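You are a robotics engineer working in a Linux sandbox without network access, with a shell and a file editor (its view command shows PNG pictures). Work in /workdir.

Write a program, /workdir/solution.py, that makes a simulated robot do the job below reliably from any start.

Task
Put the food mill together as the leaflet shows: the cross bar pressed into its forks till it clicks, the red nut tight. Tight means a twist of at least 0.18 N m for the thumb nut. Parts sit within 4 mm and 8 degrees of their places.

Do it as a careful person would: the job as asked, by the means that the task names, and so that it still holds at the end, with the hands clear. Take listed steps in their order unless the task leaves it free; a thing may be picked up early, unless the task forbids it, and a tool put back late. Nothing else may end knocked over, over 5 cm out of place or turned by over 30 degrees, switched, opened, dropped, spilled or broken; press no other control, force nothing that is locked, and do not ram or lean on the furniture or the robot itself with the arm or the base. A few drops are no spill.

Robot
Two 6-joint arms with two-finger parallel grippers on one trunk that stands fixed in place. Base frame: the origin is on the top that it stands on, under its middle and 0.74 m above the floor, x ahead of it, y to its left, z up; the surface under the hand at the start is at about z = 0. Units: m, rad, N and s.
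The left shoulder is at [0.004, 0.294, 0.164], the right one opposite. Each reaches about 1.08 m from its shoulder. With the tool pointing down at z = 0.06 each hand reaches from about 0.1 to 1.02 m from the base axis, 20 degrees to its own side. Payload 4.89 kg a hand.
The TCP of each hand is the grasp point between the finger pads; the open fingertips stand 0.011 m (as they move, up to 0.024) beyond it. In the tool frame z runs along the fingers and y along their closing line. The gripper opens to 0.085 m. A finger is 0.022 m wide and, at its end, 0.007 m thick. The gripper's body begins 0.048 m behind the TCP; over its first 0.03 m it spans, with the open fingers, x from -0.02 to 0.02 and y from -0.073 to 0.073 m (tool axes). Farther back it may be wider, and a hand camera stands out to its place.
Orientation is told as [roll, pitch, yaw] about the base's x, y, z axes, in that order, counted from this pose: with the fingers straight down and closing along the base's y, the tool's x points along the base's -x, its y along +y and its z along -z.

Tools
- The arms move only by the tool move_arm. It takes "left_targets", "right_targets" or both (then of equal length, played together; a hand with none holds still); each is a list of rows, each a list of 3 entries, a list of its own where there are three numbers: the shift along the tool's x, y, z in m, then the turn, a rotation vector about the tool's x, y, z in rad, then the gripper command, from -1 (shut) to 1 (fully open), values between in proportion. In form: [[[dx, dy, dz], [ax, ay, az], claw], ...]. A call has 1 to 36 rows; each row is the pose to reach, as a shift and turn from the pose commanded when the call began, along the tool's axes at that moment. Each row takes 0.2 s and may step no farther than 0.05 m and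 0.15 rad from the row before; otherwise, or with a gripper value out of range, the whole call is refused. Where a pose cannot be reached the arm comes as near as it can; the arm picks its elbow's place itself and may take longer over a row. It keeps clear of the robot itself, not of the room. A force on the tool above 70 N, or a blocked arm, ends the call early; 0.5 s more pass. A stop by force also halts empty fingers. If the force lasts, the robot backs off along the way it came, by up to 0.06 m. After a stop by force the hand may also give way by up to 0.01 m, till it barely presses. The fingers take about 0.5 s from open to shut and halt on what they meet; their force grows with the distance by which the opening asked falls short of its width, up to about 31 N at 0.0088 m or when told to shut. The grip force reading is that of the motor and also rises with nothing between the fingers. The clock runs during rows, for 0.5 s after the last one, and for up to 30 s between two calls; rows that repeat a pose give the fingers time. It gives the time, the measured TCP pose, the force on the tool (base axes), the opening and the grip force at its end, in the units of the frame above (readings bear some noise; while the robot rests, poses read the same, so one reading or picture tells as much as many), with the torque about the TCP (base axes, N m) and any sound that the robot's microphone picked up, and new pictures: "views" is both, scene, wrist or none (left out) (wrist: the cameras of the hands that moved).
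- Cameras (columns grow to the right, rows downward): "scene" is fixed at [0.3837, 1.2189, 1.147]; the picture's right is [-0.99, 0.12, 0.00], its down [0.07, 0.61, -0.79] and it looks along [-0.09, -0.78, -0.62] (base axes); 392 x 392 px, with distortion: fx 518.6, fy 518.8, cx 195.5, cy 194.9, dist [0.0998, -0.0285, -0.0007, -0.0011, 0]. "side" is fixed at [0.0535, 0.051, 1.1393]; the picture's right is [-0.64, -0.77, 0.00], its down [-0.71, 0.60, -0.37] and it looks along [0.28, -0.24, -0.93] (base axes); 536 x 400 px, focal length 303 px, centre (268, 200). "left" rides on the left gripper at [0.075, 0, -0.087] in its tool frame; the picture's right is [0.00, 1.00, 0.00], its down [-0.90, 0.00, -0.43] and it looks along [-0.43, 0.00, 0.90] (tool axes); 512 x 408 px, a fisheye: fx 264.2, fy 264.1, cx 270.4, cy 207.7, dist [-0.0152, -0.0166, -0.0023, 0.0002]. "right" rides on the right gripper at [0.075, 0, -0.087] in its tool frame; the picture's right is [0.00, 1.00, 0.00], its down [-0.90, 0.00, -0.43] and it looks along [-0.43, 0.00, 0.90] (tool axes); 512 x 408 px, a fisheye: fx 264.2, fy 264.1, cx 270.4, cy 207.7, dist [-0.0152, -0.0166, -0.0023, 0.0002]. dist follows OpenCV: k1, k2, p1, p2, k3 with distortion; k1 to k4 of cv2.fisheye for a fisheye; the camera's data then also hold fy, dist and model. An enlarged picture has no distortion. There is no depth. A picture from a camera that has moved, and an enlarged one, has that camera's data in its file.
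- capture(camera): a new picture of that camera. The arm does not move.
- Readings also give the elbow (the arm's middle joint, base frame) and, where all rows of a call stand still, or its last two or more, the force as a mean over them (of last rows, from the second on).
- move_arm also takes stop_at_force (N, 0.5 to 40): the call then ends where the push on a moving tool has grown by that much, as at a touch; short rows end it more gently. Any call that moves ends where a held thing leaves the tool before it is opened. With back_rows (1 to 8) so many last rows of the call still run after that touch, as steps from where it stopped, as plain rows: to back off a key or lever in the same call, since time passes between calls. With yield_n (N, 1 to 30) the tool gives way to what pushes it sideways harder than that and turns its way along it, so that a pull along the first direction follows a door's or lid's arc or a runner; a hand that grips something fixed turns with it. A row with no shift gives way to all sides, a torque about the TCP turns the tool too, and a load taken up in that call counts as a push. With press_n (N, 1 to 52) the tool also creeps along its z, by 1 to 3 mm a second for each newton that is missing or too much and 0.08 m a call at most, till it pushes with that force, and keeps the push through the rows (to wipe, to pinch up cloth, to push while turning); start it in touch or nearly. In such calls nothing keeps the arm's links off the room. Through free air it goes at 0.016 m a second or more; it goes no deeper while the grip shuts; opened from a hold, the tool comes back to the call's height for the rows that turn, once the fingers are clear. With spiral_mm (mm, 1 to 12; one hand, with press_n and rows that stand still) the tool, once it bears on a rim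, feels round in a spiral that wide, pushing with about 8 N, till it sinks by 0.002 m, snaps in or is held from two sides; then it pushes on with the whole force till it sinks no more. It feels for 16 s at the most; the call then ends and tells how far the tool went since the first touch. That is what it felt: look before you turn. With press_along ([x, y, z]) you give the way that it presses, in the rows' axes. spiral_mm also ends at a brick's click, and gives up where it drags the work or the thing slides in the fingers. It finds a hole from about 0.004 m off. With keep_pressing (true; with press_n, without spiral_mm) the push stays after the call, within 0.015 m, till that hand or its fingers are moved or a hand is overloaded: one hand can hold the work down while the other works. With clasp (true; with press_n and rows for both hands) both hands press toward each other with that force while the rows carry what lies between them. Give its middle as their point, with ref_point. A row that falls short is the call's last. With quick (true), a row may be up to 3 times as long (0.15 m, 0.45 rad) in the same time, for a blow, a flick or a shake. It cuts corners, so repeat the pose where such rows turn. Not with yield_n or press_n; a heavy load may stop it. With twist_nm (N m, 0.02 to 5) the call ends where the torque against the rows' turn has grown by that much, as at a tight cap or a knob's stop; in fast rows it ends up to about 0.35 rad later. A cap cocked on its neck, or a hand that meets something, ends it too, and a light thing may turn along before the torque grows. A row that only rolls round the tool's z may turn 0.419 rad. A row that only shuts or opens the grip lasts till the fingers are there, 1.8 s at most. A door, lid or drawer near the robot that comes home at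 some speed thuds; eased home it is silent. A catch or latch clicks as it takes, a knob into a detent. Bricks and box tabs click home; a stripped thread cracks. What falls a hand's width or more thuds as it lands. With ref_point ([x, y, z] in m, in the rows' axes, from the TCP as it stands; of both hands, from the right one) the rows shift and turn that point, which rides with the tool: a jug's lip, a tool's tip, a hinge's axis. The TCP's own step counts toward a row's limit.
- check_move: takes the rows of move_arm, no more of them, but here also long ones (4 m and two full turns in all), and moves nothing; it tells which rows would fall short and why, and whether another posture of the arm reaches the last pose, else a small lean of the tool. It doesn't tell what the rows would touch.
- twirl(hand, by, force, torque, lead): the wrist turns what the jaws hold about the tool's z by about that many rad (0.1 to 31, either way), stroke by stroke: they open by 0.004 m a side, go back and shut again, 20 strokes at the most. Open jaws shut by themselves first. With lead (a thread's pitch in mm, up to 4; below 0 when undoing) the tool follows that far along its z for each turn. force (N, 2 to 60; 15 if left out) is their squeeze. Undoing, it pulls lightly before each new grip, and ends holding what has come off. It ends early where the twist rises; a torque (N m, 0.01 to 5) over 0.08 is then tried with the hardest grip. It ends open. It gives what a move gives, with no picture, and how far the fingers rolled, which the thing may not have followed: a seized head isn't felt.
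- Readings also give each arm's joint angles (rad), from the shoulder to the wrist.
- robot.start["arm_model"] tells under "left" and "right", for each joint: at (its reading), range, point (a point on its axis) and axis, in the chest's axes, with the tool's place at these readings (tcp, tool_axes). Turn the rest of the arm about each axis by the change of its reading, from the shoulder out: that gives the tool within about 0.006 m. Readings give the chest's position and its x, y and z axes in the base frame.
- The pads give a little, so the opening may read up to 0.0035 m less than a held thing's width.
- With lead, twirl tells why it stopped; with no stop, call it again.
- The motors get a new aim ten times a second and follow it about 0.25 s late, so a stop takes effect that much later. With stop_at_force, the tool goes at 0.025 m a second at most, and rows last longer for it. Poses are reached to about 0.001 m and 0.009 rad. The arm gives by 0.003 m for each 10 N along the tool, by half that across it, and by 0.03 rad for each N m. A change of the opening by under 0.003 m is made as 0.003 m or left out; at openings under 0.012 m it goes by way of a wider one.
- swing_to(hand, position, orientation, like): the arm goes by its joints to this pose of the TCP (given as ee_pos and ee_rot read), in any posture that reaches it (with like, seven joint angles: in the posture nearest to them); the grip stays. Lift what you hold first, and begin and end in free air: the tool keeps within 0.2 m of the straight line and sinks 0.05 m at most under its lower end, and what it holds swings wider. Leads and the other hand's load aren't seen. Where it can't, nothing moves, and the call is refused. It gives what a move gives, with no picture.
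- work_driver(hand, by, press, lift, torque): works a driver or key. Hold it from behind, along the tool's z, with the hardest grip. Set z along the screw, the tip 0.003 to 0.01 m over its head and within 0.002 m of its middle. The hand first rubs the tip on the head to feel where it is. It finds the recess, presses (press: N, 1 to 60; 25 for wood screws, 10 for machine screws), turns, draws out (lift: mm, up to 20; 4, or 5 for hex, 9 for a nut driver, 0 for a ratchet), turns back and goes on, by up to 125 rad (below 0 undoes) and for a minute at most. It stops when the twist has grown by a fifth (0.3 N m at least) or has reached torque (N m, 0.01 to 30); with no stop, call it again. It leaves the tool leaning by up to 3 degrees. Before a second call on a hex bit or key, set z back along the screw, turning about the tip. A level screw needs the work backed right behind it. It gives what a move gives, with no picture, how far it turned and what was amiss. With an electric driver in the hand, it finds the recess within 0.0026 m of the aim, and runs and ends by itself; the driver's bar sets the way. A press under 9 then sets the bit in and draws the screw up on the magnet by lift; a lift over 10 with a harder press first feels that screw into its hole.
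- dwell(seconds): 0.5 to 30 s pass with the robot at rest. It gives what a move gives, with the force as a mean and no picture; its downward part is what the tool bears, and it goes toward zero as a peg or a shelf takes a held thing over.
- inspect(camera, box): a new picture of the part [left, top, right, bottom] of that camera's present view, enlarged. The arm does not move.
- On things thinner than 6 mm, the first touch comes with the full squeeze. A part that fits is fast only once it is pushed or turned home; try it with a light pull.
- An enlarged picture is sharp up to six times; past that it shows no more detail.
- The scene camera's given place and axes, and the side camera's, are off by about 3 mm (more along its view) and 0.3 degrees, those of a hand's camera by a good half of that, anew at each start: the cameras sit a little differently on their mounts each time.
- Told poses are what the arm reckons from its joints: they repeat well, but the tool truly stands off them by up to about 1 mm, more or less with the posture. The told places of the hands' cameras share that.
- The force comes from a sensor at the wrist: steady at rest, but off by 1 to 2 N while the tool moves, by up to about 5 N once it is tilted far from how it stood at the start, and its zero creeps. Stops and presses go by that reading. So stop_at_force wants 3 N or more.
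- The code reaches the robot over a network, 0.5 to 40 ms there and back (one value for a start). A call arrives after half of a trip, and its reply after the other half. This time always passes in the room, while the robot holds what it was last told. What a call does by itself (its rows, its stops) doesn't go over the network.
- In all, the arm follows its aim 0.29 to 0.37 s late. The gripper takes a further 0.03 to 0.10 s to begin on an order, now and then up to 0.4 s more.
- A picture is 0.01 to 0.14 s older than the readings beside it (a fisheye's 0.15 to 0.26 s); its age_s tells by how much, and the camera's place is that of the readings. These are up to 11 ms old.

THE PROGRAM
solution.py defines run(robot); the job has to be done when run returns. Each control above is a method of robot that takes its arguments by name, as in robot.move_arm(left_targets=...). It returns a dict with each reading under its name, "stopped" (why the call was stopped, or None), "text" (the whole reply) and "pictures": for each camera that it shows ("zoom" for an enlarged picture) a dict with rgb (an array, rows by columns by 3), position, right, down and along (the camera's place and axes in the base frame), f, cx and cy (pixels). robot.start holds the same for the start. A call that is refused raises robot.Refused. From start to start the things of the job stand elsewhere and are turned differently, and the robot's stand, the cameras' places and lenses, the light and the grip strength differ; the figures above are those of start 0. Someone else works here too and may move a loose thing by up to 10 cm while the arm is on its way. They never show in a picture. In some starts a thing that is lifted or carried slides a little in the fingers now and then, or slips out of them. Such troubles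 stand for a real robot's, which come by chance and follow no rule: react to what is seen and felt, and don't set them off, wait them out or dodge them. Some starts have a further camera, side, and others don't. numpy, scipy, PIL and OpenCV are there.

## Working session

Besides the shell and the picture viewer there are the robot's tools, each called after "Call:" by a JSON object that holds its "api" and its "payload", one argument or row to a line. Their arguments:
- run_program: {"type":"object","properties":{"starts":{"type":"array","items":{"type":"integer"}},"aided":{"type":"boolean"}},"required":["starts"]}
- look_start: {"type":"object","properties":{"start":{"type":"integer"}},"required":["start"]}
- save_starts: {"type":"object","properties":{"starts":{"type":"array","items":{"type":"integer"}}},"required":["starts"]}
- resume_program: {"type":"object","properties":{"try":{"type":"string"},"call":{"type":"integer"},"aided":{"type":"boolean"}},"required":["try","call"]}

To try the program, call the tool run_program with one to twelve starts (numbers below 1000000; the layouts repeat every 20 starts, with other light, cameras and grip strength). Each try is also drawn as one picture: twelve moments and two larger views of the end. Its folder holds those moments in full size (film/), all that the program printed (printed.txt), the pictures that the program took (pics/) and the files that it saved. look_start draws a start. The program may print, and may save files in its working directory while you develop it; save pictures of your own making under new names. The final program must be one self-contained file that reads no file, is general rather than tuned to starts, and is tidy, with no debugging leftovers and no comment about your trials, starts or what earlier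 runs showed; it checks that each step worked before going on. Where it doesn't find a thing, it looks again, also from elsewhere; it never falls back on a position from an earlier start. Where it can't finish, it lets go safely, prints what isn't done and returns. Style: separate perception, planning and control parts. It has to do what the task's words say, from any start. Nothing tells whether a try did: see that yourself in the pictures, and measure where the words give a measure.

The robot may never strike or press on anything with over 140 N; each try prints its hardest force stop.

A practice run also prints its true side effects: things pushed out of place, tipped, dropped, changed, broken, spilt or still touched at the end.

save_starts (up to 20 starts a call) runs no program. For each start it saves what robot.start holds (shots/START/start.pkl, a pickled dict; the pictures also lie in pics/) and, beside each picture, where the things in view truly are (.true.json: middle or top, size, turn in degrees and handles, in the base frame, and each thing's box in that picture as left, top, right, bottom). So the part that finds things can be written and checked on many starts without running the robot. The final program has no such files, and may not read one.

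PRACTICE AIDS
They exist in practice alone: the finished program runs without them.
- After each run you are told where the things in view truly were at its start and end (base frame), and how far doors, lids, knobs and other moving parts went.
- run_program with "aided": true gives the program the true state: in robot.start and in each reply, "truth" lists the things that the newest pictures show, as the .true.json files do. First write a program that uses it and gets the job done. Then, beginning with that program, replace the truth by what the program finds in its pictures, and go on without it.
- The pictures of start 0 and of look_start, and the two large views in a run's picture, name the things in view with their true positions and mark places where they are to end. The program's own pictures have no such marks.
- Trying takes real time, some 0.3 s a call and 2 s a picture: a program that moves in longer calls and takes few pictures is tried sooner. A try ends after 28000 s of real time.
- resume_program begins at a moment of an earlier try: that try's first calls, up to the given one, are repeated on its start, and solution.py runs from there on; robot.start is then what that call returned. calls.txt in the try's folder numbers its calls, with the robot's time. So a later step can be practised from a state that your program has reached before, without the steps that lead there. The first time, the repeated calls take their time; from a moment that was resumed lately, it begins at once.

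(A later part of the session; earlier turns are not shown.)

```bash
cd /workdir; cat src/f_job.py
```

```text
# =============================================================================
# The job
# =============================================================================

# Tool poses to look from, given for the left hand as (position, yaw, tilt) in degrees.
SURVEY = [((0.28, 0.12, 0.4), 0, 14), ((0.36, 0.36, 0.42), 90, 10), ((0.33, 0.34, 0.42), 0, 10)]
FURTHER_LOOKOUTS = [((0.36, y, 0.33), yaw, tilt) for y in (0.15, 0.4, -0.1, 0.55)
                    for yaw, tilt in ((150, -5), (-60, 10), (0, -15))]
CLOSE_UPS = {"disc": ((0, 0, 0.003), 0.07), "paddle": ((0, 0, 0.03), 0.075), "bar": ((0, 0, 0.01), 0.04),
             "crank": ((0, 0.033, 0.015), 0.058), "nut": ((0, 0, 0.012), 0.025)}
NUT_TORQUE, THREAD_PITCH_MM, TIGHT_NUT_SEAT, CLICKED_BAR_SEAT = 0.27, 1.0, 0.146, 0.116
MOST_TRIES = 14

Held = collections.namedtuple("Held", "side name grip")


class Explorer:
    """Gets the arms about and keeps the scene up to date."""

    def __init__(self, robot):
        self.arms, self.scene, self.held = Arms(robot), Scene(), None

    def room(self):
        return Room(dict(self.scene.things), self.scene.walls, {side: self.arms.joints(side) for side in SIDES},
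                    {side: self.arms.opening(side) for side in SIDES})

    def try_to_go(self, side, goal):
        """Bring a hand to a pose. Tells whether there was a free way."""
        if distance(self.arms.tool(side), goal) < 0.003 and angle_between(self.arms.tool(side), goal) < 0.02:
            return True
        load = self.held.grip.load(self.held.name) if self.held and self.held.side == side else None
        way = self.room().route(side, goal, load)
        self.arms.follow(side, way)
        return bool(way)

    def go(self, side, goal):
        if not self.try_to_go(side, goal):
            raise Trouble(f"no free way for the {side} arm")

    def rest(self, side, posture=REST_POSTURES[0]):
        self.go(side, skeleton(side, posture)[0][0])

    def make_way_for(self, side, posture=REST_POSTURES[0]):
        if not self.try_to_go(other(side), skeleton(other(side), posture)[0][0]):
            self.rest(side)
            self.rest(other(side), posture)

    def draw_back(self, side):
        """Take the hand out along its own axis, as far as is free."""
        T, opening = self.arms.tool(side), self.arms.opening(side)
        for back in (LOOK_BACK, 0.06, 0.04, 0.02):
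            if (self.room().least_gaps(side, [T @ rise(-back)], opening) > -0.002).all():
                return self.arms.go_straight(side, T @ rise(-back))

    def look(self, side, *spots):
        return self.arms.look(side, self.room().links(side), spots)

    def close_up(self, name, T=None):
        point, radius = CLOSE_UPS[name]
        return apply(self.scene.things[name] if T is None else T, point), radius

    def wide_views(self, lookouts):
        """Bring each hand in turn to these lookouts, yielding its view."""
        for side, sign in SIDES.items():
            self.make_way_for(side)
            self.arms.set_fingers(side, FULLY_OPEN)
            for position, yaw, tilt in lookouts:
                goal = tool_pose(np.array(position) * (1, sign, 1), sign * rad(yaw), rad(tilt))
                if (self.room().least_gaps(side, [goal], FULLY_OPEN) > (0, 0.02, 0)).all() and self.try_to_go(side, goal):
                    yield self.look(side)[0]

    def bowl_views(self, side):
        """Views into the bowl with the hand turned several ways."""
        self.make_way_for(side)
        self.arms.set_fingers(side, FULLY_OPEN)
        lookouts = plan_lookouts(self.room(), side, apply(self.scene.things["bowl"], 0.08 * Z), 3, 0.15)
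        return [self.look(side)[0] for goal in lookouts if self.try_to_go(side, goal)]

    def survey(self, *needed):
        """Make sure of every loose thing, looking further while a needed one is missing."""
        views = list(self.wide_views(SURVEY))
        missing, further = self.scene.update(views), self.wide_views(FURTHER_LOOKOUTS)
        for name in (name for name in needed if name in missing):
            self.scene.things.pop(name, None)
            if name in PARTS and self.look_into_bowl(name):
                continue
            while name in missing:
                views.append(next(further, None))
                if views[-1] is None:
                    raise Stuck(f"the {name} is nowhere to be seen")
                missing = self.scene.find_all(missing, views[-3:])

    def look_into_bowl(self, name):
        """Tells whether a lost part was found in the bowl or on it."""
        bowl = self.scene.things["bowl"]
        self.scene.things.pop(name, None)
        views = self.bowl_views("left" if bowl[1, 3] > 0 else "right")
        return self.scene.measure_bowl(views) and self.scene.find_in_bowl(name, views)

    def calibrate_camera(self, side):
        """Learn how the camera sits on its mount, from the bowl."""
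        for _ in range(3):
            views = self.bowl_views(side)
            if not views:
                return
            mount, T = calibrate(SHAPES["bowl"], self.scene.things["bowl"], views)
            for view in views:
                view.mount = mount
            if all(judge(SHAPES["bowl"], T, [view], []).support > SEEN_WELL for view in views):
                self.arms.mounts[side] = mount
                return self.scene.put("bowl", T)
            if not self.scene.track("bowl", views[-1:]):
                self.survey("bowl")

    def review(self, name, views):
        """Bring the scene up to date from close views of a loose thing."""
        before = dict(self.scene.things)
        lost = [name] * (not self.scene.track(name, views)) + self.scene.strays(views[0], name)
        if lost:
            raise Trouble(f"the {lost[0]} is gone from its place")
        for thing, T in before.items():
            if distance(T, self.scene.things[thing]) > 0.015:
                raise Moved(f"the {thing} has moved")

    def sits(self, name, side, height):
        """Look whether a part sits on the bowl's axis, level and at this height."""
        views = self.look(side, self.close_up(name))
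        if not self.scene.measure_bowl(views[:1]):
            raise Trouble("the bowl is gone from its place")
        yaw = {"disc": 0.001, "nut": 0.15}.get(name, 0.06)
        lean = {"disc": 0.003, "bar": 0.01}.get(name, 0.03)
        spreads = (0.001, 0.001, 0.0002, lean, lean, yaw), (0.003, 0.003, 0.003, 0.05, 0.05, yaw)
        return self.scene.measure_fitted(name, views, spreads) and self.scene.is_seated(name, height)


class Handler(Explorer):
    """Takes parts, passes them on, sets them down and fits them."""

    def grasp(self, name, side, grip):
        """Shut the fingers on a part, looking at it twice on the way in."""
        things = self.scene.things
        self.arms.set_fingers(side, grip.wide)
        self.go(side, things[name] @ grip.pose @ rise(-LOOK_BACK))
        for back in (0.035, 0):
            self.review(name, self.look(side, self.close_up(name)))
            grip = grip.cleared(things[name])
            if pick_strain(self.room(), side, name, things[name], grip) == np.inf:
                raise Moved(f"the {name} needs another grip")
            hold = things[name] @ grip.pose
            self.arms.go_straight(side, hold @ rise(-distance(hold, self.arms.tool(side))))
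            if not self.arms.feel_to(side, hold @ rise(-back)):
                raise Trouble(f"the fingers met something on the way to the {name}")
        if abs(self.arms.set_fingers(side, 0) - grip.width) > 0.003:
            self.let_go(side, grip.wide)
            raise Trouble(f"the fingers missed the {name}")
        self.held = Held(side, name, grip)

    def let_go(self, side, opening):
        self.arms.set_fingers(side, opening)
        if self.held and self.held.side == side:
            self.held = None
        self.draw_back(side)

    def held_pose(self):
        return self.arms.tool(self.held.side) @ inverse(self.held.grip.pose)

    def check_hold(self, *spots):
        """See how the held part lies in the fingers now. Returns whether it shows, and the views."""
        side, name, grip = self.held
        views = self.look(side, self.close_up(name, self.held_pose()), *spots)
        if not self.arms.holds_something(side):
            raise Trouble(f"the {name} slipped out of the {side} hand")
        found = grip_seen(name, views[:2], grip.pose)
        if found is not None:
            self.held = Held(side, name, Grip(found, grip.width))
        return found is not None, views

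    def lift(self):
        side, name, _ = self.held
        T = self.scene.things.pop(name)
        goal = rise(lift_height(self.room(), name, T)) @ self.arms.tool(side)
        if not self.scene.is_by_bowl(T):
            self.arms.go_straight(side, goal)
        elif not self.arms.feel_to(side, goal, 0.001, 4):
            self.scene.put(name, self.held_pose())
            self.let_go(side, self.held.grip.wide)
            raise Trouble(f"the {name} doesn't come out freely")

    def hand_over(self):
        """Pass the held part to the other hand, which takes it from its upper side."""
        giver, name, grip = self.held
        T, second = plan_hand_over(self.room(), giver, name, grip)
        self.go(giver, T @ grip.pose)
        self.check_hold()
        self.scene.put(name, self.held_pose())
        self.grasp(name, other(giver), second)
        self.let_go(giver, grip.wide)
        self.rest(giver)

    def set_down(self):
        """Leave the held part on a free spot of the table or, failing that, straight below."""
        side, name, grip = self.held
        self.scene.things.pop(name, None)
        spots = set_down_poses(self.room(), side, name, grip)
        T = next((T for T in spots if self.try_to_go(side, rise(0.035) @ T @ grip.pose)), None)
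        if T is None:
            T = rise(-apply(self.held_pose(), SHAPES[name].points)[:, 2].min()) @ self.held_pose()
        elif self.check_hold()[0]:
            grip = self.held.grip
            self.arms.go_straight(side, rise(0.015) @ T @ grip.pose)
        self.arms.feel_to(side, rise(-0.001) @ T @ grip.pose, 0.016, 4)
        self.scene.put(name, self.held_pose())
        self.let_go(side, grip.wide)

    def free_hands(self):
        """Put down what is held and draw the hands back. Returns where a part was lost, if one was."""
        lost_at = None
        if self.held and not self.arms.holds_something(self.held.side):
            self.scene.things.pop(self.held.name, None)
            lost_at, self.held = self.held_pose(), None
        for side in (side for side in SIDES if not self.held or self.held.side != side):
            if self.room().gaps(side, self.arms.joints(side), self.arms.opening(side))[0, 1:].min() < 0.012:
                self.draw_back(side)
        if self.held:
            self.set_down()
        return lost_at

    def aim(self):
        """Hold the part over the bowl and measure both. Returns the tool's way in, or None if either has moved."""
        side, name, grip = self.held
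        options = placings(self.room(), side, name, self.scene.seat_of(name), grip, self.arms.tool(side))
        if not options:
            raise Trouble(f"this grip doesn't bring the {name} to its seat")
        T, host, before = options[0][1], HOSTS.get(name), self.scene.things["bowl"]
        top = self.scene.top_of(host) if host else T
        keys = apply(top, lathe([(0.005, 0), (0.006, -0.02)], 6) if host else ring(0.097, 0.07, 12))
        self.go(side, plan_hover(self.room(), side, name, T, grip, keys))
        shows, views = self.check_hold(*[(apply(top, -0.012 * Z), 0.025)] * bool(host))
        if not shows:
            raise Trouble(f"the {name} isn't in the fingers as it was")
        load = [(SHAPES[name], self.held_pose())]
        if not self.scene.measure_bowl(views[:1], load) and not self.scene.track("bowl", views[:1]):
            raise Trouble("the bowl is gone from its place")
        if max(distance(before, self.scene.things["bowl"]), distance(grip.pose, self.held.grip.pose)) > 0.008:
            return None
        if host and not self.scene.measure_fitted(host, views[::2], [self.scene.play_of(host)], load):
            raise Trouble(f"the {host} doesn't show where it was fitted")
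        seat = self.scene.seat_of(name)
        yaw = yaw_of(T) - yaw_of(seat)
        if name in ("bar", "crank"):
            yaw -= wrap(yaw, rad(PARTS[name].symmetry))
        return [T @ self.held.grip.pose for T in way_in(self.scene.things, name, seat @ turn(Z, yaw))]

    def insert(self):
        """Set the held part on its seat and let go."""
        for way in filter(None, (self.aim() for _ in range(4))):
            side, name, grip = self.held
            self.arms.go_straight(side, way[0])
            slow = [T for A, B in zip(way[1:], way[2:]) for T in between(A, B, 0.002)]
            self.arms.feel(side, between(way[0], way[1]) + slow + [rise(-0.001) @ way[-1]], 4)
            deep_enough = way[-1][2, 3] + PARTS[name].slack
            if self.arms.tool(side)[2, 3] > deep_enough:
                self.arms.press(side, 8, spiral_mm=3)
            if self.arms.tool(side)[2, 3] < deep_enough:
                self.scene.put(name, way[-1] @ inverse(grip.pose))
                return self.let_go(side, grip.wide)
            self.arms.go_straight(side, rise(way[0][2, 3] - self.arms.tool(side)[2, 3]) @ self.arms.tool(side))
        raise Trouble(f"the {self.held.name} doesn't go in")


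class Job(Handler):
    """The leaflet's steps."""

    def __init__(self, robot):
        super().__init__(robot)
        self.ready = self.clicked = self.threaded = self.tight = False
        self.tried = []

    def begin(self):
        for side, sign in SIDES.items() if not self.scene.things else ():
            T = self.arms.tool(side)
            self.arms.go_straight(side, rise(0.42 - T[2, 3]) @ T)
            self.arms.go_straight(side, tool_pose((0.33, 0.34 * sign, 0.42)))
        self.survey("bowl", "leaflet")
        for side in SIDES:
            self.calibrate_camera(side)
        self.ready = True

    def reach_for(self, name):
        plan = plan_transfer(self.room(), name, self.scene.seat_of(name), self.tried)
        self.make_way_for(plan.side, plan.rest)
        self.tried.append((plan.side, self.scene.things[name] @ plan.grip.pose))
        self.grasp(name, plan.side, plan.grip)
        return plan

    def mount(self, name):
        """Bring a part to its seat, or to a spot from which that can be done."""
        if name not in self.scene.things:
            self.survey("bowl", name)
        if name in self.scene.fitted:
            return
        plan = self.reach_for(name)
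        self.lift()
        if plan.aim == HAND_OVER:
            self.hand_over()
        if plan.aim != FIT:
            return self.set_down()
        self.arms.sounds.clear()
        self.insert()
        if not self.sits(name, plan.side, PARTS[name].seat):
            raise Trouble(f"the {name} doesn't sit right")
        self.scene.fitted.append(name)

    def holds_fast(self, name):
        """Try a fitted part with a light pull."""
        side = self.reach_for(name).side
        hold, weight = self.arms.tool(side), self.arms.weight(side)
        self.arms.go_straight(side, rise(0.005) @ hold)
        pull = self.arms.weight(side) - weight
        self.arms.go_straight(side, hold)
        self.let_go(side, self.held.grip.wide)
        return pull > 3.5

    def click_bar(self):
        """Press the bar home with a fingertip on either side of the shaft."""
        opening, things = 0.03, self.scene.things
        grips = [tool_pose((0.01 + tip_reach(opening)) * Z, yaw) for yaw in rad((90, 270))]
        holds = [upright(things["bar"], PARTS["bar"].seat) @ grip for grip in grips]
        side, posture, k = plan_upright_work(self.room().without("bar"), holds, opening)
        self.make_way_for(side, posture)
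        self.arms.set_fingers(side, opening)
        self.go(side, holds[k] @ rise(-0.06))
        if not self.sits("bar", side, PARTS["bar"].seat - 0.001):
            self.scene.fitted.remove("bar")
            raise Trouble("the bar doesn't lie in its forks")
        hold = upright(things["bar"], PARTS["bar"].seat) @ grips[k]
        self.arms.go_straight(side, rise(0.025) @ hold)
        self.arms.feel_to(side, rise(-0.005) @ hold, 0.013)
        for force in (20, 35, 50):
            last = "snap" in self.arms.sounds
            self.arms.press(side, force)
            if last:
                break
        self.draw_back(side)
        if not self.sits("bar", side, CLICKED_BAR_SEAT):
            raise Trouble("the bar isn't down in its forks")
        self.clicked = "snap" in self.arms.sounds or self.holds_fast("bar")
        if not self.clicked:
            print("The bar doesn't catch this way up; turning it over.")
            self.scene.turn_over("bar")

    def tighten_nut(self):
        """Screw the nut down while the other hand keeps the crank from turning along."""
        side, grip, azimuth, tilt = plan_tightening(self.room())
        holder, things = other(side), self.scene.things
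        self.make_way_for(holder)
        self.arms.set_fingers(holder, 0)
        stop = stop_pose(things["bowl"][:3, 3], azimuth, tilt)
        self.go(holder, stop @ rise(-0.07))
        if not self.arms.feel_to(holder, stop):
            raise Trouble("the hand met something on its way to the crank")
        self.arms.set_fingers(side, 0.04)
        self.go(side, things["nut"] @ grip @ rise(-0.06))
        if not self.sits("nut", side, things["nut"][2, 3]):
            self.scene.fitted.remove("nut")
            raise Trouble("the nut isn't on its thread")
        self.threaded |= things["nut"][2, 3] - things["bowl"][2, 3] > TIGHT_NUT_SEAT + 0.0035
        hold = pose(things["nut"][:3, 3] - apply(self.arms.tool(side), inverse(grip)[:3, 3])) @ self.arms.tool(side)
        self.arms.go_straight(side, rise(0.03) @ hold)
        if not self.arms.feel_to(side, hold):
            raise Trouble("the fingers met something on the way to the nut")
        tight = any(self.arms.screw(side, NUT_TORQUE, THREAD_PITCH_MM) for _ in range(5))
        self.let_go(side, 0.045)
        self.arms.go_straight(holder, self.arms.tool(holder) @ rise(-0.07))
        things["nut"] = upright(things["nut"], TIGHT_NUT_SEAT)
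        things["crank"] = pose(things["crank"][:3, 3], (azimuth - rad(77)) * Z)
        self.tight = self.sits("nut", side, TIGHT_NUT_SEAT) and tight
        if not (tight or self.threaded):
            print("The nut doesn't catch this way up; turning it over.")
            self.scene.turn_over("nut")
        elif not self.tight:
            raise Trouble("the nut didn't come tight")

    def open_steps(self):
        """What is still to do, in order, as (words, the part in question, action)."""
        def fitting(name):
            return name in self.scene.fitted, f"fit the {name}", name, functools.partial(self.mount, name)

        steps = [(self.ready, "find the parts", None, self.begin), fitting("disc"), fitting("paddle"), fitting("bar"),
                 (self.clicked, "click the bar home", "bar", self.click_bar), fitting("crank"), fitting("nut"),
                 (self.tight, "tighten the nut", "nut", self.tighten_nut)]
        return [step[1:] for step in steps if not step[0]]

    def recover(self, name):
        """After a mishap: free the hands and find out how things lie now."""
        last_place = self.free_hands()
        if not self.ready:
            return
        last_place = self.scene.things.get(name, last_place)
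        if name not in self.scene.fitted and last_place is not None and self.scene.is_by_bowl(last_place):
            if self.look_into_bowl(name):
                return
        self.survey("bowl", name)

    def work(self):
        tries, mishap = collections.Counter(), False
        while self.open_steps():
            words, name, action = self.open_steps()[0]
            tries[words] += not mishap or 0.5
            if tries[words] > MOST_TRIES:
                raise Stuck(f"too many tries to {words}")
            try:
                if mishap:
                    self.recover(name)
                else:
                    action()
                mishap = False
            except Trouble as trouble:
                print(f"Trying again: {trouble}.")
                mishap = mishap or self.held is not None or not isinstance(trouble, Moved)
                if not mishap and self.tried:
                    self.tried.pop()
            if words not in [step[0] for step in self.open_steps()]:
                print(f"Done: {words}.")
                self.tried.clear()

    def finish(self):
        self.free_hands()
        for side in SIDES:
            self.rest(side)


def run(robot):
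    job = Job(robot)
    try:
        job.work()
    except Stuck as reason:
        print(f"Stopping: {reason}. Not done: {'; '.join(step[0] for step in job.open_steps())}.")
    try:
        job.finish()
    except Trouble as trouble:
        print(f"The hands may not be clear: {trouble}.")
```

```bash
cd /workdir; cat src/c1_view.py; cat src/a_geometry.py
```

```text
# =============================================================================
# Perception
# =============================================================================

class View:
    """A hand camera's picture, with the camera's pose and the pose of the hand that bore it."""

    def __init__(self, picture, hand, opening, mount, links):
        self.rgb = picture["rgb"]
        self.focal = np.array([picture["f"], picture.get("fy", picture["f"])])
        self.middle = np.array([picture["cx"], picture["cy"]])
        self.fisheye = picture["dist"] if picture.get("model") == "fisheye" else None
        left, _, right = np.linalg.svd(np.c_[picture["right"], picture["down"], picture["along"]])
        self.told = pose(picture["position"])
        self.told[:3, :3] = left @ right
        self.hand, self.fingers, self.mount, self.links = hand, hand_shape(round(opening * 1000)), mount, links

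    def camera(self, mount=None):
        """The camera's pose, corrected by the mount's error (a pose in the tool frame)."""
        return self.hand @ (self.mount if mount is None else mount) @ inverse(self.hand) @ self.told

    @property
    def eye(self):
        return self.camera()[:3, 3]

    def bent(self, angle):
        return angle * np.polyval([*self.fisheye[::-1], 1], angle ** 2)

    def pixels(self, local):
        """Where points of the camera's frame show."""
        if self.fisheye is None:
            scale = 1 / np.maximum(local[..., 2], 1e-3)
        else:
            across = np.hypot(local[..., 0], local[..., 1]) + 1e-9
            scale = self.bent(np.minimum(np.arctan2(across, local[..., 2]), 1.4)) / across
        return local[..., :2] * scale[..., None] * self.focal + self.middle

    def project(self, points):
        return self.pixels(apply(inverse(self.camera()), points))

    def holds(self, pixels, margin=4):
        """Which pixels lie in the lit part of the picture."""
        inside = ((pixels >= margin) & (pixels < np.array(self.rgb.shape[1::-1]) - margin)).all(-1)
        return inside if self.fisheye is None else inside & (np.linalg.norm(pixels - self.middle, axis=-1) < 258)

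    def robot_hides(self, points, margin=0.0):
        return robot_hides(self.eye, points, [(self.fingers, self.hand)], self.links, margin)

    def pixel_size(self, point):
        return np.linalg.norm(point - self.eye) / self.focal[0]

    def tone(self):
        return cv2.GaussianBlur(np.sqrt(self.rgb.astype(np.float32) / 255), (0, 0), 0.9)

    def edges(self):
        """For each pixel the edge's doubled angle as a vector, near unit length on a clear edge."""
        gx, gy = (cv2.Sobel(self.tone, cv2.CV_32F, k, 1 - k, scale=1 / 8) for k in (1, 0))
        doubled = np.dstack([(gx * gx - gy * gy).sum(2), (2 * gx * gy).sum(2)])
        size = np.linalg.norm(doubled, axis=2, keepdims=True)
        return doubled / (size + max(4 * self.grain, 0.02) ** 2)

    def grain(self):
        return float(np.median(np.linalg.norm(np.diff(self.tone, axis=1), axis=2)))


def sample(image, pixels):
    flat = pixels.reshape(-1, pixels.shape[-2], 2).astype(np.float32)
    return cv2.remap(image, flat, None, cv2.INTER_LINEAR).reshape(pixels.shape[:-1] + image.shape[2:])


def hidden(eye, points, things, skin=0.0002):
    """Which points are hidden by any of the things, given as (shape, pose)."""
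    out = np.zeros(len(points), bool)
    for shape, T in things:
        out |= shape.hides(apply(inverse(T), eye), apply(inverse(T), points), skin)
    return out


def robot_hides(eye, points, hand, links, margin):
    out = hidden(eye, points, hand, -margin)
    for a, b, radius in links:
        out[~out] = segment_gap(eye, points[~out], a, b) < radius + 4 * margin
    return out


class Outline:
    """Those edge points of a posed shape that one view can show."""

    def __init__(self, view, shape, T, blockers):
        self.view = view
        self.scale = view.pixel_size(apply(T, shape.centre))
        points, along = shape.edge_points(apply(inverse(T), view.eye), min(3 * self.scale, 0.001))
        world = apply(T, points)
        shown = view.holds(view.project(world)) & ~view.robot_hides(world) & ~hidden(view.eye, world, blockers)
        pick = np.flatnonzero(shown)[::max(1, shown.sum() // 300)]
        self.points, self.along = points[pick], along[pick]

    def trace(self, relative):
        """The points' pixels and the edges' normals, for poses of the shape in the camera's frame."""
        rotation = np.swapaxes(relative[..., :3, :3], -1, -2)
        local = self.points @ rotation + relative[..., None, :3, 3]
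        pixels = self.view.pixels(local)
        return pixels, unit(self.view.pixels(local + 1e-4 * self.along @ rotation) - pixels)[..., ::-1] * (1, -1)

    def agreement(self, relative, edges):
        pixels, normals = self.trace(relative)
        found = sample(edges, pixels)
        nx, ny = normals[..., 0], normals[..., 1]
        return found[..., 0] * (nx * nx - ny * ny) + found[..., 1] * 2 * nx * ny

    def match(self, relative, reach):
        """The picture's edges near the points, within reach pixels: places, normals, weights."""
        pixels, normals = self.trace(relative)
        steps = np.arange(-reach - 1, reach + 1.1, 0.5)
        line = pixels[:, None] + steps[:, None] * normals[:, None]
        profile = sum(sample(self.view.tone, line + k * normals[:, None, ::-1] * (1, -1)) for k in (-1.5, 0, 1.5)) / 3
        slope = np.linalg.norm(profile[:, 2:] - profile[:, :-2], axis=2)
        low, peak, high = slope[:, :-2], slope[:, 1:-1], slope[:, 2:]
        clear = peak ** 2 / (peak ** 2 + max(4 * self.view.grain, 0.02) ** 2) * (peak >= low) * (peak >= high)
        rows, best = np.arange(len(pixels)), (clear * np.exp(-(steps[2:-2] / reach) ** 2)).argmax(1)
        a, b, c = low[rows, best], peak[rows, best], high[rows, best]
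        offset = steps[2:-2][best] + 0.25 * (a - c) / np.minimum(a - 2 * b + c, -1e-9) * (clear[rows, best] > 0)
        return pixels + offset[:, None] * normals, normals, clear[rows, best]


@dataclass
class Fit:
    pose: np.ndarray
    support: float


def twists(rows):
    """Poses from rows of shift and rotation vector."""
    T = np.tile(np.eye(4), (len(rows), 1, 1))
    T[:, :3, :3], T[:, :3, 3] = Rotation.from_rotvec(rows[:, 3:]).as_matrix(), rows[:, :3]
    return T


def outlines_of(shape, T, views, blockers):
    found = [Outline(view, shape, T, blockers) for view in views]
    return [outline for outline in found if len(outline.points) >= 8]


def search(outlines, placed, extent):
    """The parameters (in units of their spread) that lay the outlines best on the pictures' edges."""
    random = np.random.default_rng(0)
    cloud = random.normal(size=(1200, 6))
    cloud[0] = 0
    for width in 0.5 ** np.arange(2, 7):
        poses, score = placed(cloud), -0.004 * (cloud ** 2).sum(1)
        for outline in outlines:
            blur = float(np.clip(width * extent / outline.scale, 1, 12))
            edges = cv2.GaussianBlur(outline.view.edges, (0, 0), blur) * np.hypot(1, blur / 1.5)
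            agreement = outline.agreement(inverse(outline.view.camera()) @ poses, edges)
            score += agreement.clip(-0.2, 1).mean(1) / len(outlines)
        best = cloud[np.argsort(-score)[:25]]
        cloud = np.vstack([best, np.repeat(best, 14, 0) + width * random.normal(size=(350, 6))])
    return best[0]


def settle(outlines, relative, x, reaches):
    """Draw the outlines onto the nearest edges; relative(view, rows) poses the shape in a camera's frame."""
    for reach in reaches:
        matches = [outline.match(relative(outline.view, x[None])[0], reach) for outline in outlines]
        for _ in range(2):
            stiffness, pull = np.eye(len(x)), -x
            for outline, (places, normals, weights) in zip(outlines, matches):
                pixels, _ = outline.trace(relative(outline.view, np.vstack([x, x + 1e-3 * np.eye(len(x))])))
                miss = ((pixels - places) * normals).sum(2)
                slopes = (miss[1:] - miss[0]) / 1e-3
                weights = 0.2 * weights ** 2 / (1 + (2.5 * miss[0] / reach) ** 2) ** 2
                stiffness += (slopes * weights) @ slopes.T
                pull -= (slopes * weights) @ miss[0]
            x = x + np.linalg.solve(stiffness, pull)
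    return x


def fit(shape, guess, views, spread, blockers=(), frame=None):
    """The shape's pose near a guess. The spread (shift, turn) counts in the frame, by default the guess."""
    frame, spread, blockers = guess if frame is None else frame, np.array(spread), list(blockers)

    def placed(rows):
        return frame @ twists(rows * spread) @ inverse(frame) @ guess

    def relative(view, rows):
        return inverse(view.camera()) @ placed(rows)

    x = np.zeros(6)
    outlines = outlines_of(shape, guess, views, blockers)
    if outlines:
        x = search(outlines, placed, spread[:3].max() + 0.5 * shape.radius * spread[3:].max())
    for reaches in ((4, 3), (3, 2, 2)):
        x = settle(outlines_of(shape, placed(x[None])[0], views, blockers), relative, x, reaches)
    return judge(shape, placed(x[None])[0], views, blockers)


def judge(shape, T, views, blockers):
    """How much of the posed shape's outline the pictures bear out."""
    votes = [o.agreement(inverse(o.view.camera()) @ T, o.view.edges) for o in outlines_of(shape, T, views, blockers)]
    votes = np.concatenate(votes + [[]])
    return Fit(T, float((votes > 0.35).sum() / max(len(votes), 40)))


def calibrate(shape, guess, views):
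    """The mount's error of the camera that took these views of one thing, and that thing's pose."""
    spread = np.array([0.005, 0.005, 0.0007, 0.001, 0.001, 0.03, 0.002, 0.002, 0.002, 0.003, 0.003, 0.003])
    lens = pose(CAMERA_PLACE)

    def mounts(rows):
        return lens @ twists(rows[:, 6:] * spread[6:]) @ inverse(lens)

    def placed(rows):
        return guess @ twists(rows[:, :6] * spread[:6])

    def relative(view, rows):
        return np.linalg.inv(view.camera(mounts(rows))) @ placed(rows)

    x = settle(outlines_of(shape, guess, views, []), relative, np.zeros(12), (8, 6, 5, 4, 3, 3, 2, 2, 2))
    return mounts(x[None])[0], placed(x[None])[0]
"""Put a food mill together with two arms.

The order is the leaflet's: sieve disc, paddle, cross bar, crank, thumb nut.
The file has five parts: geometry, perception, planning, control and the job.
Poses are 4 x 4 matrices in the base frame; units are m, rad and N.
"""
import collections
import functools
import itertools
import re
from dataclasses import dataclass, replace

import cv2
import numpy as np
from scipy.sparse.csgraph import dijkstra
from scipy.spatial import ConvexHull
from scipy.spatial.transform import Rotation

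X, Y, Z = np.eye(3)
SIDES = {"left": 1, "right": -1}
rad = np.radians


class Trouble(Exception):
    """A step did not work out."""


class Moved(Trouble):
    """Something is no longer where the plan had it."""


class Stuck(Exception):
    """The job can't be finished."""


# =============================================================================
# Geometry
# =============================================================================

def pose(position=(0, 0, 0), rotvec=(0, 0, 0)):
    T = np.eye(4)
    T[:3, :3] = cv2.Rodrigues(np.array(rotvec, float))[0]
    T[:3, 3] = position
    return T


def turn(axis, angle):
    return pose(rotvec=axis * angle)


def rise(height):
    return pose(Z * height)


def upright(T, height=0.0):
    """The pose stood level at that height."""
    return pose((T[0, 3], T[1, 3], height), yaw_of(T) * Z)


def distance(A, B):
    return np.linalg.norm(A[:3, 3] - B[:3, 3])


def angle_between(A, B):
    return np.arccos(np.clip(((A[:3, :3] * B[:3, :3]).sum() - 1) / 2, -1, 1))


def inverse(T):
    out = np.eye(4)
    out[:3, :3] = T[:3, :3].T
    out[:3, 3] = -T[:3, :3].T @ T[:3, 3]
    return out


def apply(T, points):
    return np.asarray(points) @ T[:3, :3].T + T[:3, 3]


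def rotvec_of(T):
    return Rotation.from_matrix(T[:3, :3]).as_rotvec()


def tool_pose(position, yaw=0.0, tilt=0.0, roll=0.0):
    """Fingers down at zero angles; a tilt swings the camera's side of the hand upward."""
    T = pose(position)
    T[:3, :3] = Rotation.from_euler("xyz", (roll, tilt, yaw)).as_matrix() * (-1, 1, -1)
    return T


def yaw_of(T):
    return np.arctan2(T[1, 0] - T[0, 1], T[0, 0] + T[1, 1])


def lean_of(T):
    return np.arccos(np.clip(T[2, 2], -1, 1))


def wrap(angle, period=2 * np.pi):
    return (angle + period / 2) % period - period / 2


def unit(vectors):
    return vectors / np.maximum(np.linalg.norm(vectors, axis=-1, keepdims=True), 1e-12)


def between(A, B, step=0.02, angle_step=0.1):
    """Poses on the straight way from A (left out) to B."""
    move, spin = B[:3, 3] - A[:3, 3], rotvec_of(inverse(A) @ B)
    count = int(max(1, np.ceil(np.linalg.norm(move) / step), np.ceil(np.linalg.norm(spin) / angle_step)))
    return [pose(move * s) @ A @ pose(rotvec=spin * s) for s in np.arange(1, count + 1) / count]


def ring(radius, z, count=32, centre=(0, 0), phase=0.0):
    a = phase + np.arange(count) * 2 * np.pi / count
    return np.c_[centre[0] + radius * np.cos(a), centre[1] + radius * np.sin(a), np.full(count, z)]


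def corners(xs, ys, zs):
    return np.array(list(itertools.product(xs, ys, zs)), float)


def rounded(points, radius):
    """The points blown up to balls."""
    return (points[:, None] + radius * unit(corners(*[(-1, 0, 1)] * 3))).reshape(-1, 3)


def thinned(points, step):
    """One of the points for each cube of this size."""
    return points[np.unique((points / step).round(), axis=0, return_index=True)[1]]


def lathe(profile, count=32, centre=(0, 0)):
    """Points of a round body from its (radius, z) profile."""
    return np.vstack([ring(r, z, count, centre) for r, z in profile])


def loop(points):
    """The segments of a closed line."""
    points = np.asarray(points, float)
    return np.stack([points, np.roll(points, -1, 0)], 1)


def sight_gap(eye, points, spot):
    """How near the lines from the eye to the points pass by a spot."""
    rays = points - eye
    share = (rays @ (spot - eye) / np.einsum("ij,ij->i", rays, rays)).clip(0, 1)
    return np.linalg.norm(eye - spot + share[:, None] * rays, axis=1)


def segment_gap(a, b, c, d):
    """The distance between the segments ab and cd; all four broadcast."""
    u, v, w = b - a, d - c, a - c
    uu, uv, vv, uw, vw = ((p * q).sum(-1) for p, q in ((u, u), (u, v), (v, v), (u, w), (v, w)))
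    s = ((uv * vw - vv * uw) / (uu * vv - uv ** 2 + 1e-12)).clip(0, 1)
    t = ((uv * s + vw) / (vv + 1e-12)).clip(0, 1)
    s = ((uv * t - uw) / (uu + 1e-12)).clip(0, 1)
    return np.linalg.norm(w + s[..., None] * u - t[..., None] * v, axis=-1)


class Solid:
    """A convex body, given by its corner points."""

    def __init__(self, points):
        hull = ConvexHull(points)
        self.points = hull.points[hull.vertices]
        box = np.vstack([np.c_[np.eye(3), -self.points.max(0)], np.c_[-np.eye(3), self.points.min(0)]])
        self.planes = np.unique(np.vstack([hull.equations, box]).round(7), axis=0)
        face, k = np.nonzero(hull.neighbors > np.arange(len(hull.neighbors))[:, None])
        normals = hull.equations[np.c_[face, hull.neighbors[face, k]], :3]
        ends = np.c_[hull.simplices[face, (k + 1) % 3], hull.simplices[face, (k + 2) % 3]]
        bend = np.arccos(np.clip((normals[:, 0] * normals[:, 1]).sum(1), -1, 1))
        real = bend > 1e-3
        self.edges, self.normals, self.sharp = hull.points[ends[real]], normals[real], bend[real] > rad(50)

    def outline(self, eye):
        """The edges that show from the eye: the contour and the sharp ones in front."""
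        facing = (self.normals * (eye - self.edges[:, :1])).sum(2) > 0
        return self.edges[(facing[:, 0] != facing[:, 1]) | (self.sharp & facing.any(1))]

    def hides(self, eye, points, skin):
        """Which of the points lie behind or inside the body."""
        start = self.planes[:, :3] @ eye + self.planes[:, 3] + skin
        slope = (points - eye) @ self.planes[:, :3].T
        cross = -start / np.where(np.abs(slope) < 1e-12, 1e-12, slope)
        enter = np.where(slope < 0, cross, 0).max(1).clip(0)
        return enter < np.where(slope >= 0, cross, 1).min(1).clip(None, 1)


class Shape:
    """Solids whose edges show, further drawn edges, and solids that only take up room."""

    def __init__(self, drawn=(), marks=(), plain=()):
        self.drawn = [Solid(p) for p in drawn]
        self.solids = self.drawn + [Solid(p) for p in plain]
        self.marks = list(marks)
        self.points = np.vstack([s.points for s in self.solids])
        self.centre = (self.points.min(0) + self.points.max(0)) / 2
        self.radius = np.linalg.norm(self.points - self.centre, axis=1).max()
        self.planes = np.vstack([s.planes for s in self.solids])
        self.first_planes = np.cumsum([0] + [len(s.planes) for s in self.solids[:-1]])

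    def spokes(self, shares):
        """Points at these shares of the way from each solid's corners to its middle."""
        return np.vstack([s.points + share * (s.points.mean(0) - s.points) for share in shares for s in self.solids])

    def cloud(self):
        """Points about a centimetre apart that stand for the body."""
        return thinned(self.spokes(np.linspace(0, 1, 12)), 0.012)

    def resting(self, down):
        """The pose in which the body lies on the facet of its hull that faces most nearly this way."""
        planes = ConvexHull(self.points).equations
        plane = planes[np.argmax(planes[:, :3] @ down)]
        T = pose(rotvec=Rotation.align_vectors([-Z], [plane[:3]])[0].as_rotvec())
        return pose(-apply(T, self.centre) * (1, 1, 0) - plane[3] * Z) @ T

    def hides(self, eye, points, skin=0.0002):
        hidden = np.zeros(len(points), bool)
        near = np.flatnonzero(sight_gap(eye, points, self.centre) < self.radius - skin)
        if len(near):
            hidden[near] = np.any([s.hides(eye, points[near], skin) for s in self.solids], 0)
        return hidden

    def gap(self, points):
        """A lower bound of each point's distance from the body."""
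        return np.maximum.reduceat(points @ self.planes[:, :3].T + self.planes[:, 3], self.first_planes, 1).min(1)

    def edge_points(self, eye, spacing):
        """Evenly spaced points on the edges seen from the eye, and the edges' directions."""
        edges = np.vstack([s.outline(eye) for s in self.drawn] + self.marks)
        step = edges[:, 1] - edges[:, 0]
        ends = np.cumsum(np.linalg.norm(step, axis=1))
        at = np.arange(spacing / 2, ends[-1], spacing)
        k = np.searchsorted(ends, at)
        along = unit(step[k])
        points = edges[k, 1] - along * (ends[k] - at)[:, None]
        shown = ~self.hides(eye, points)
        return points[shown], along[shown]
```

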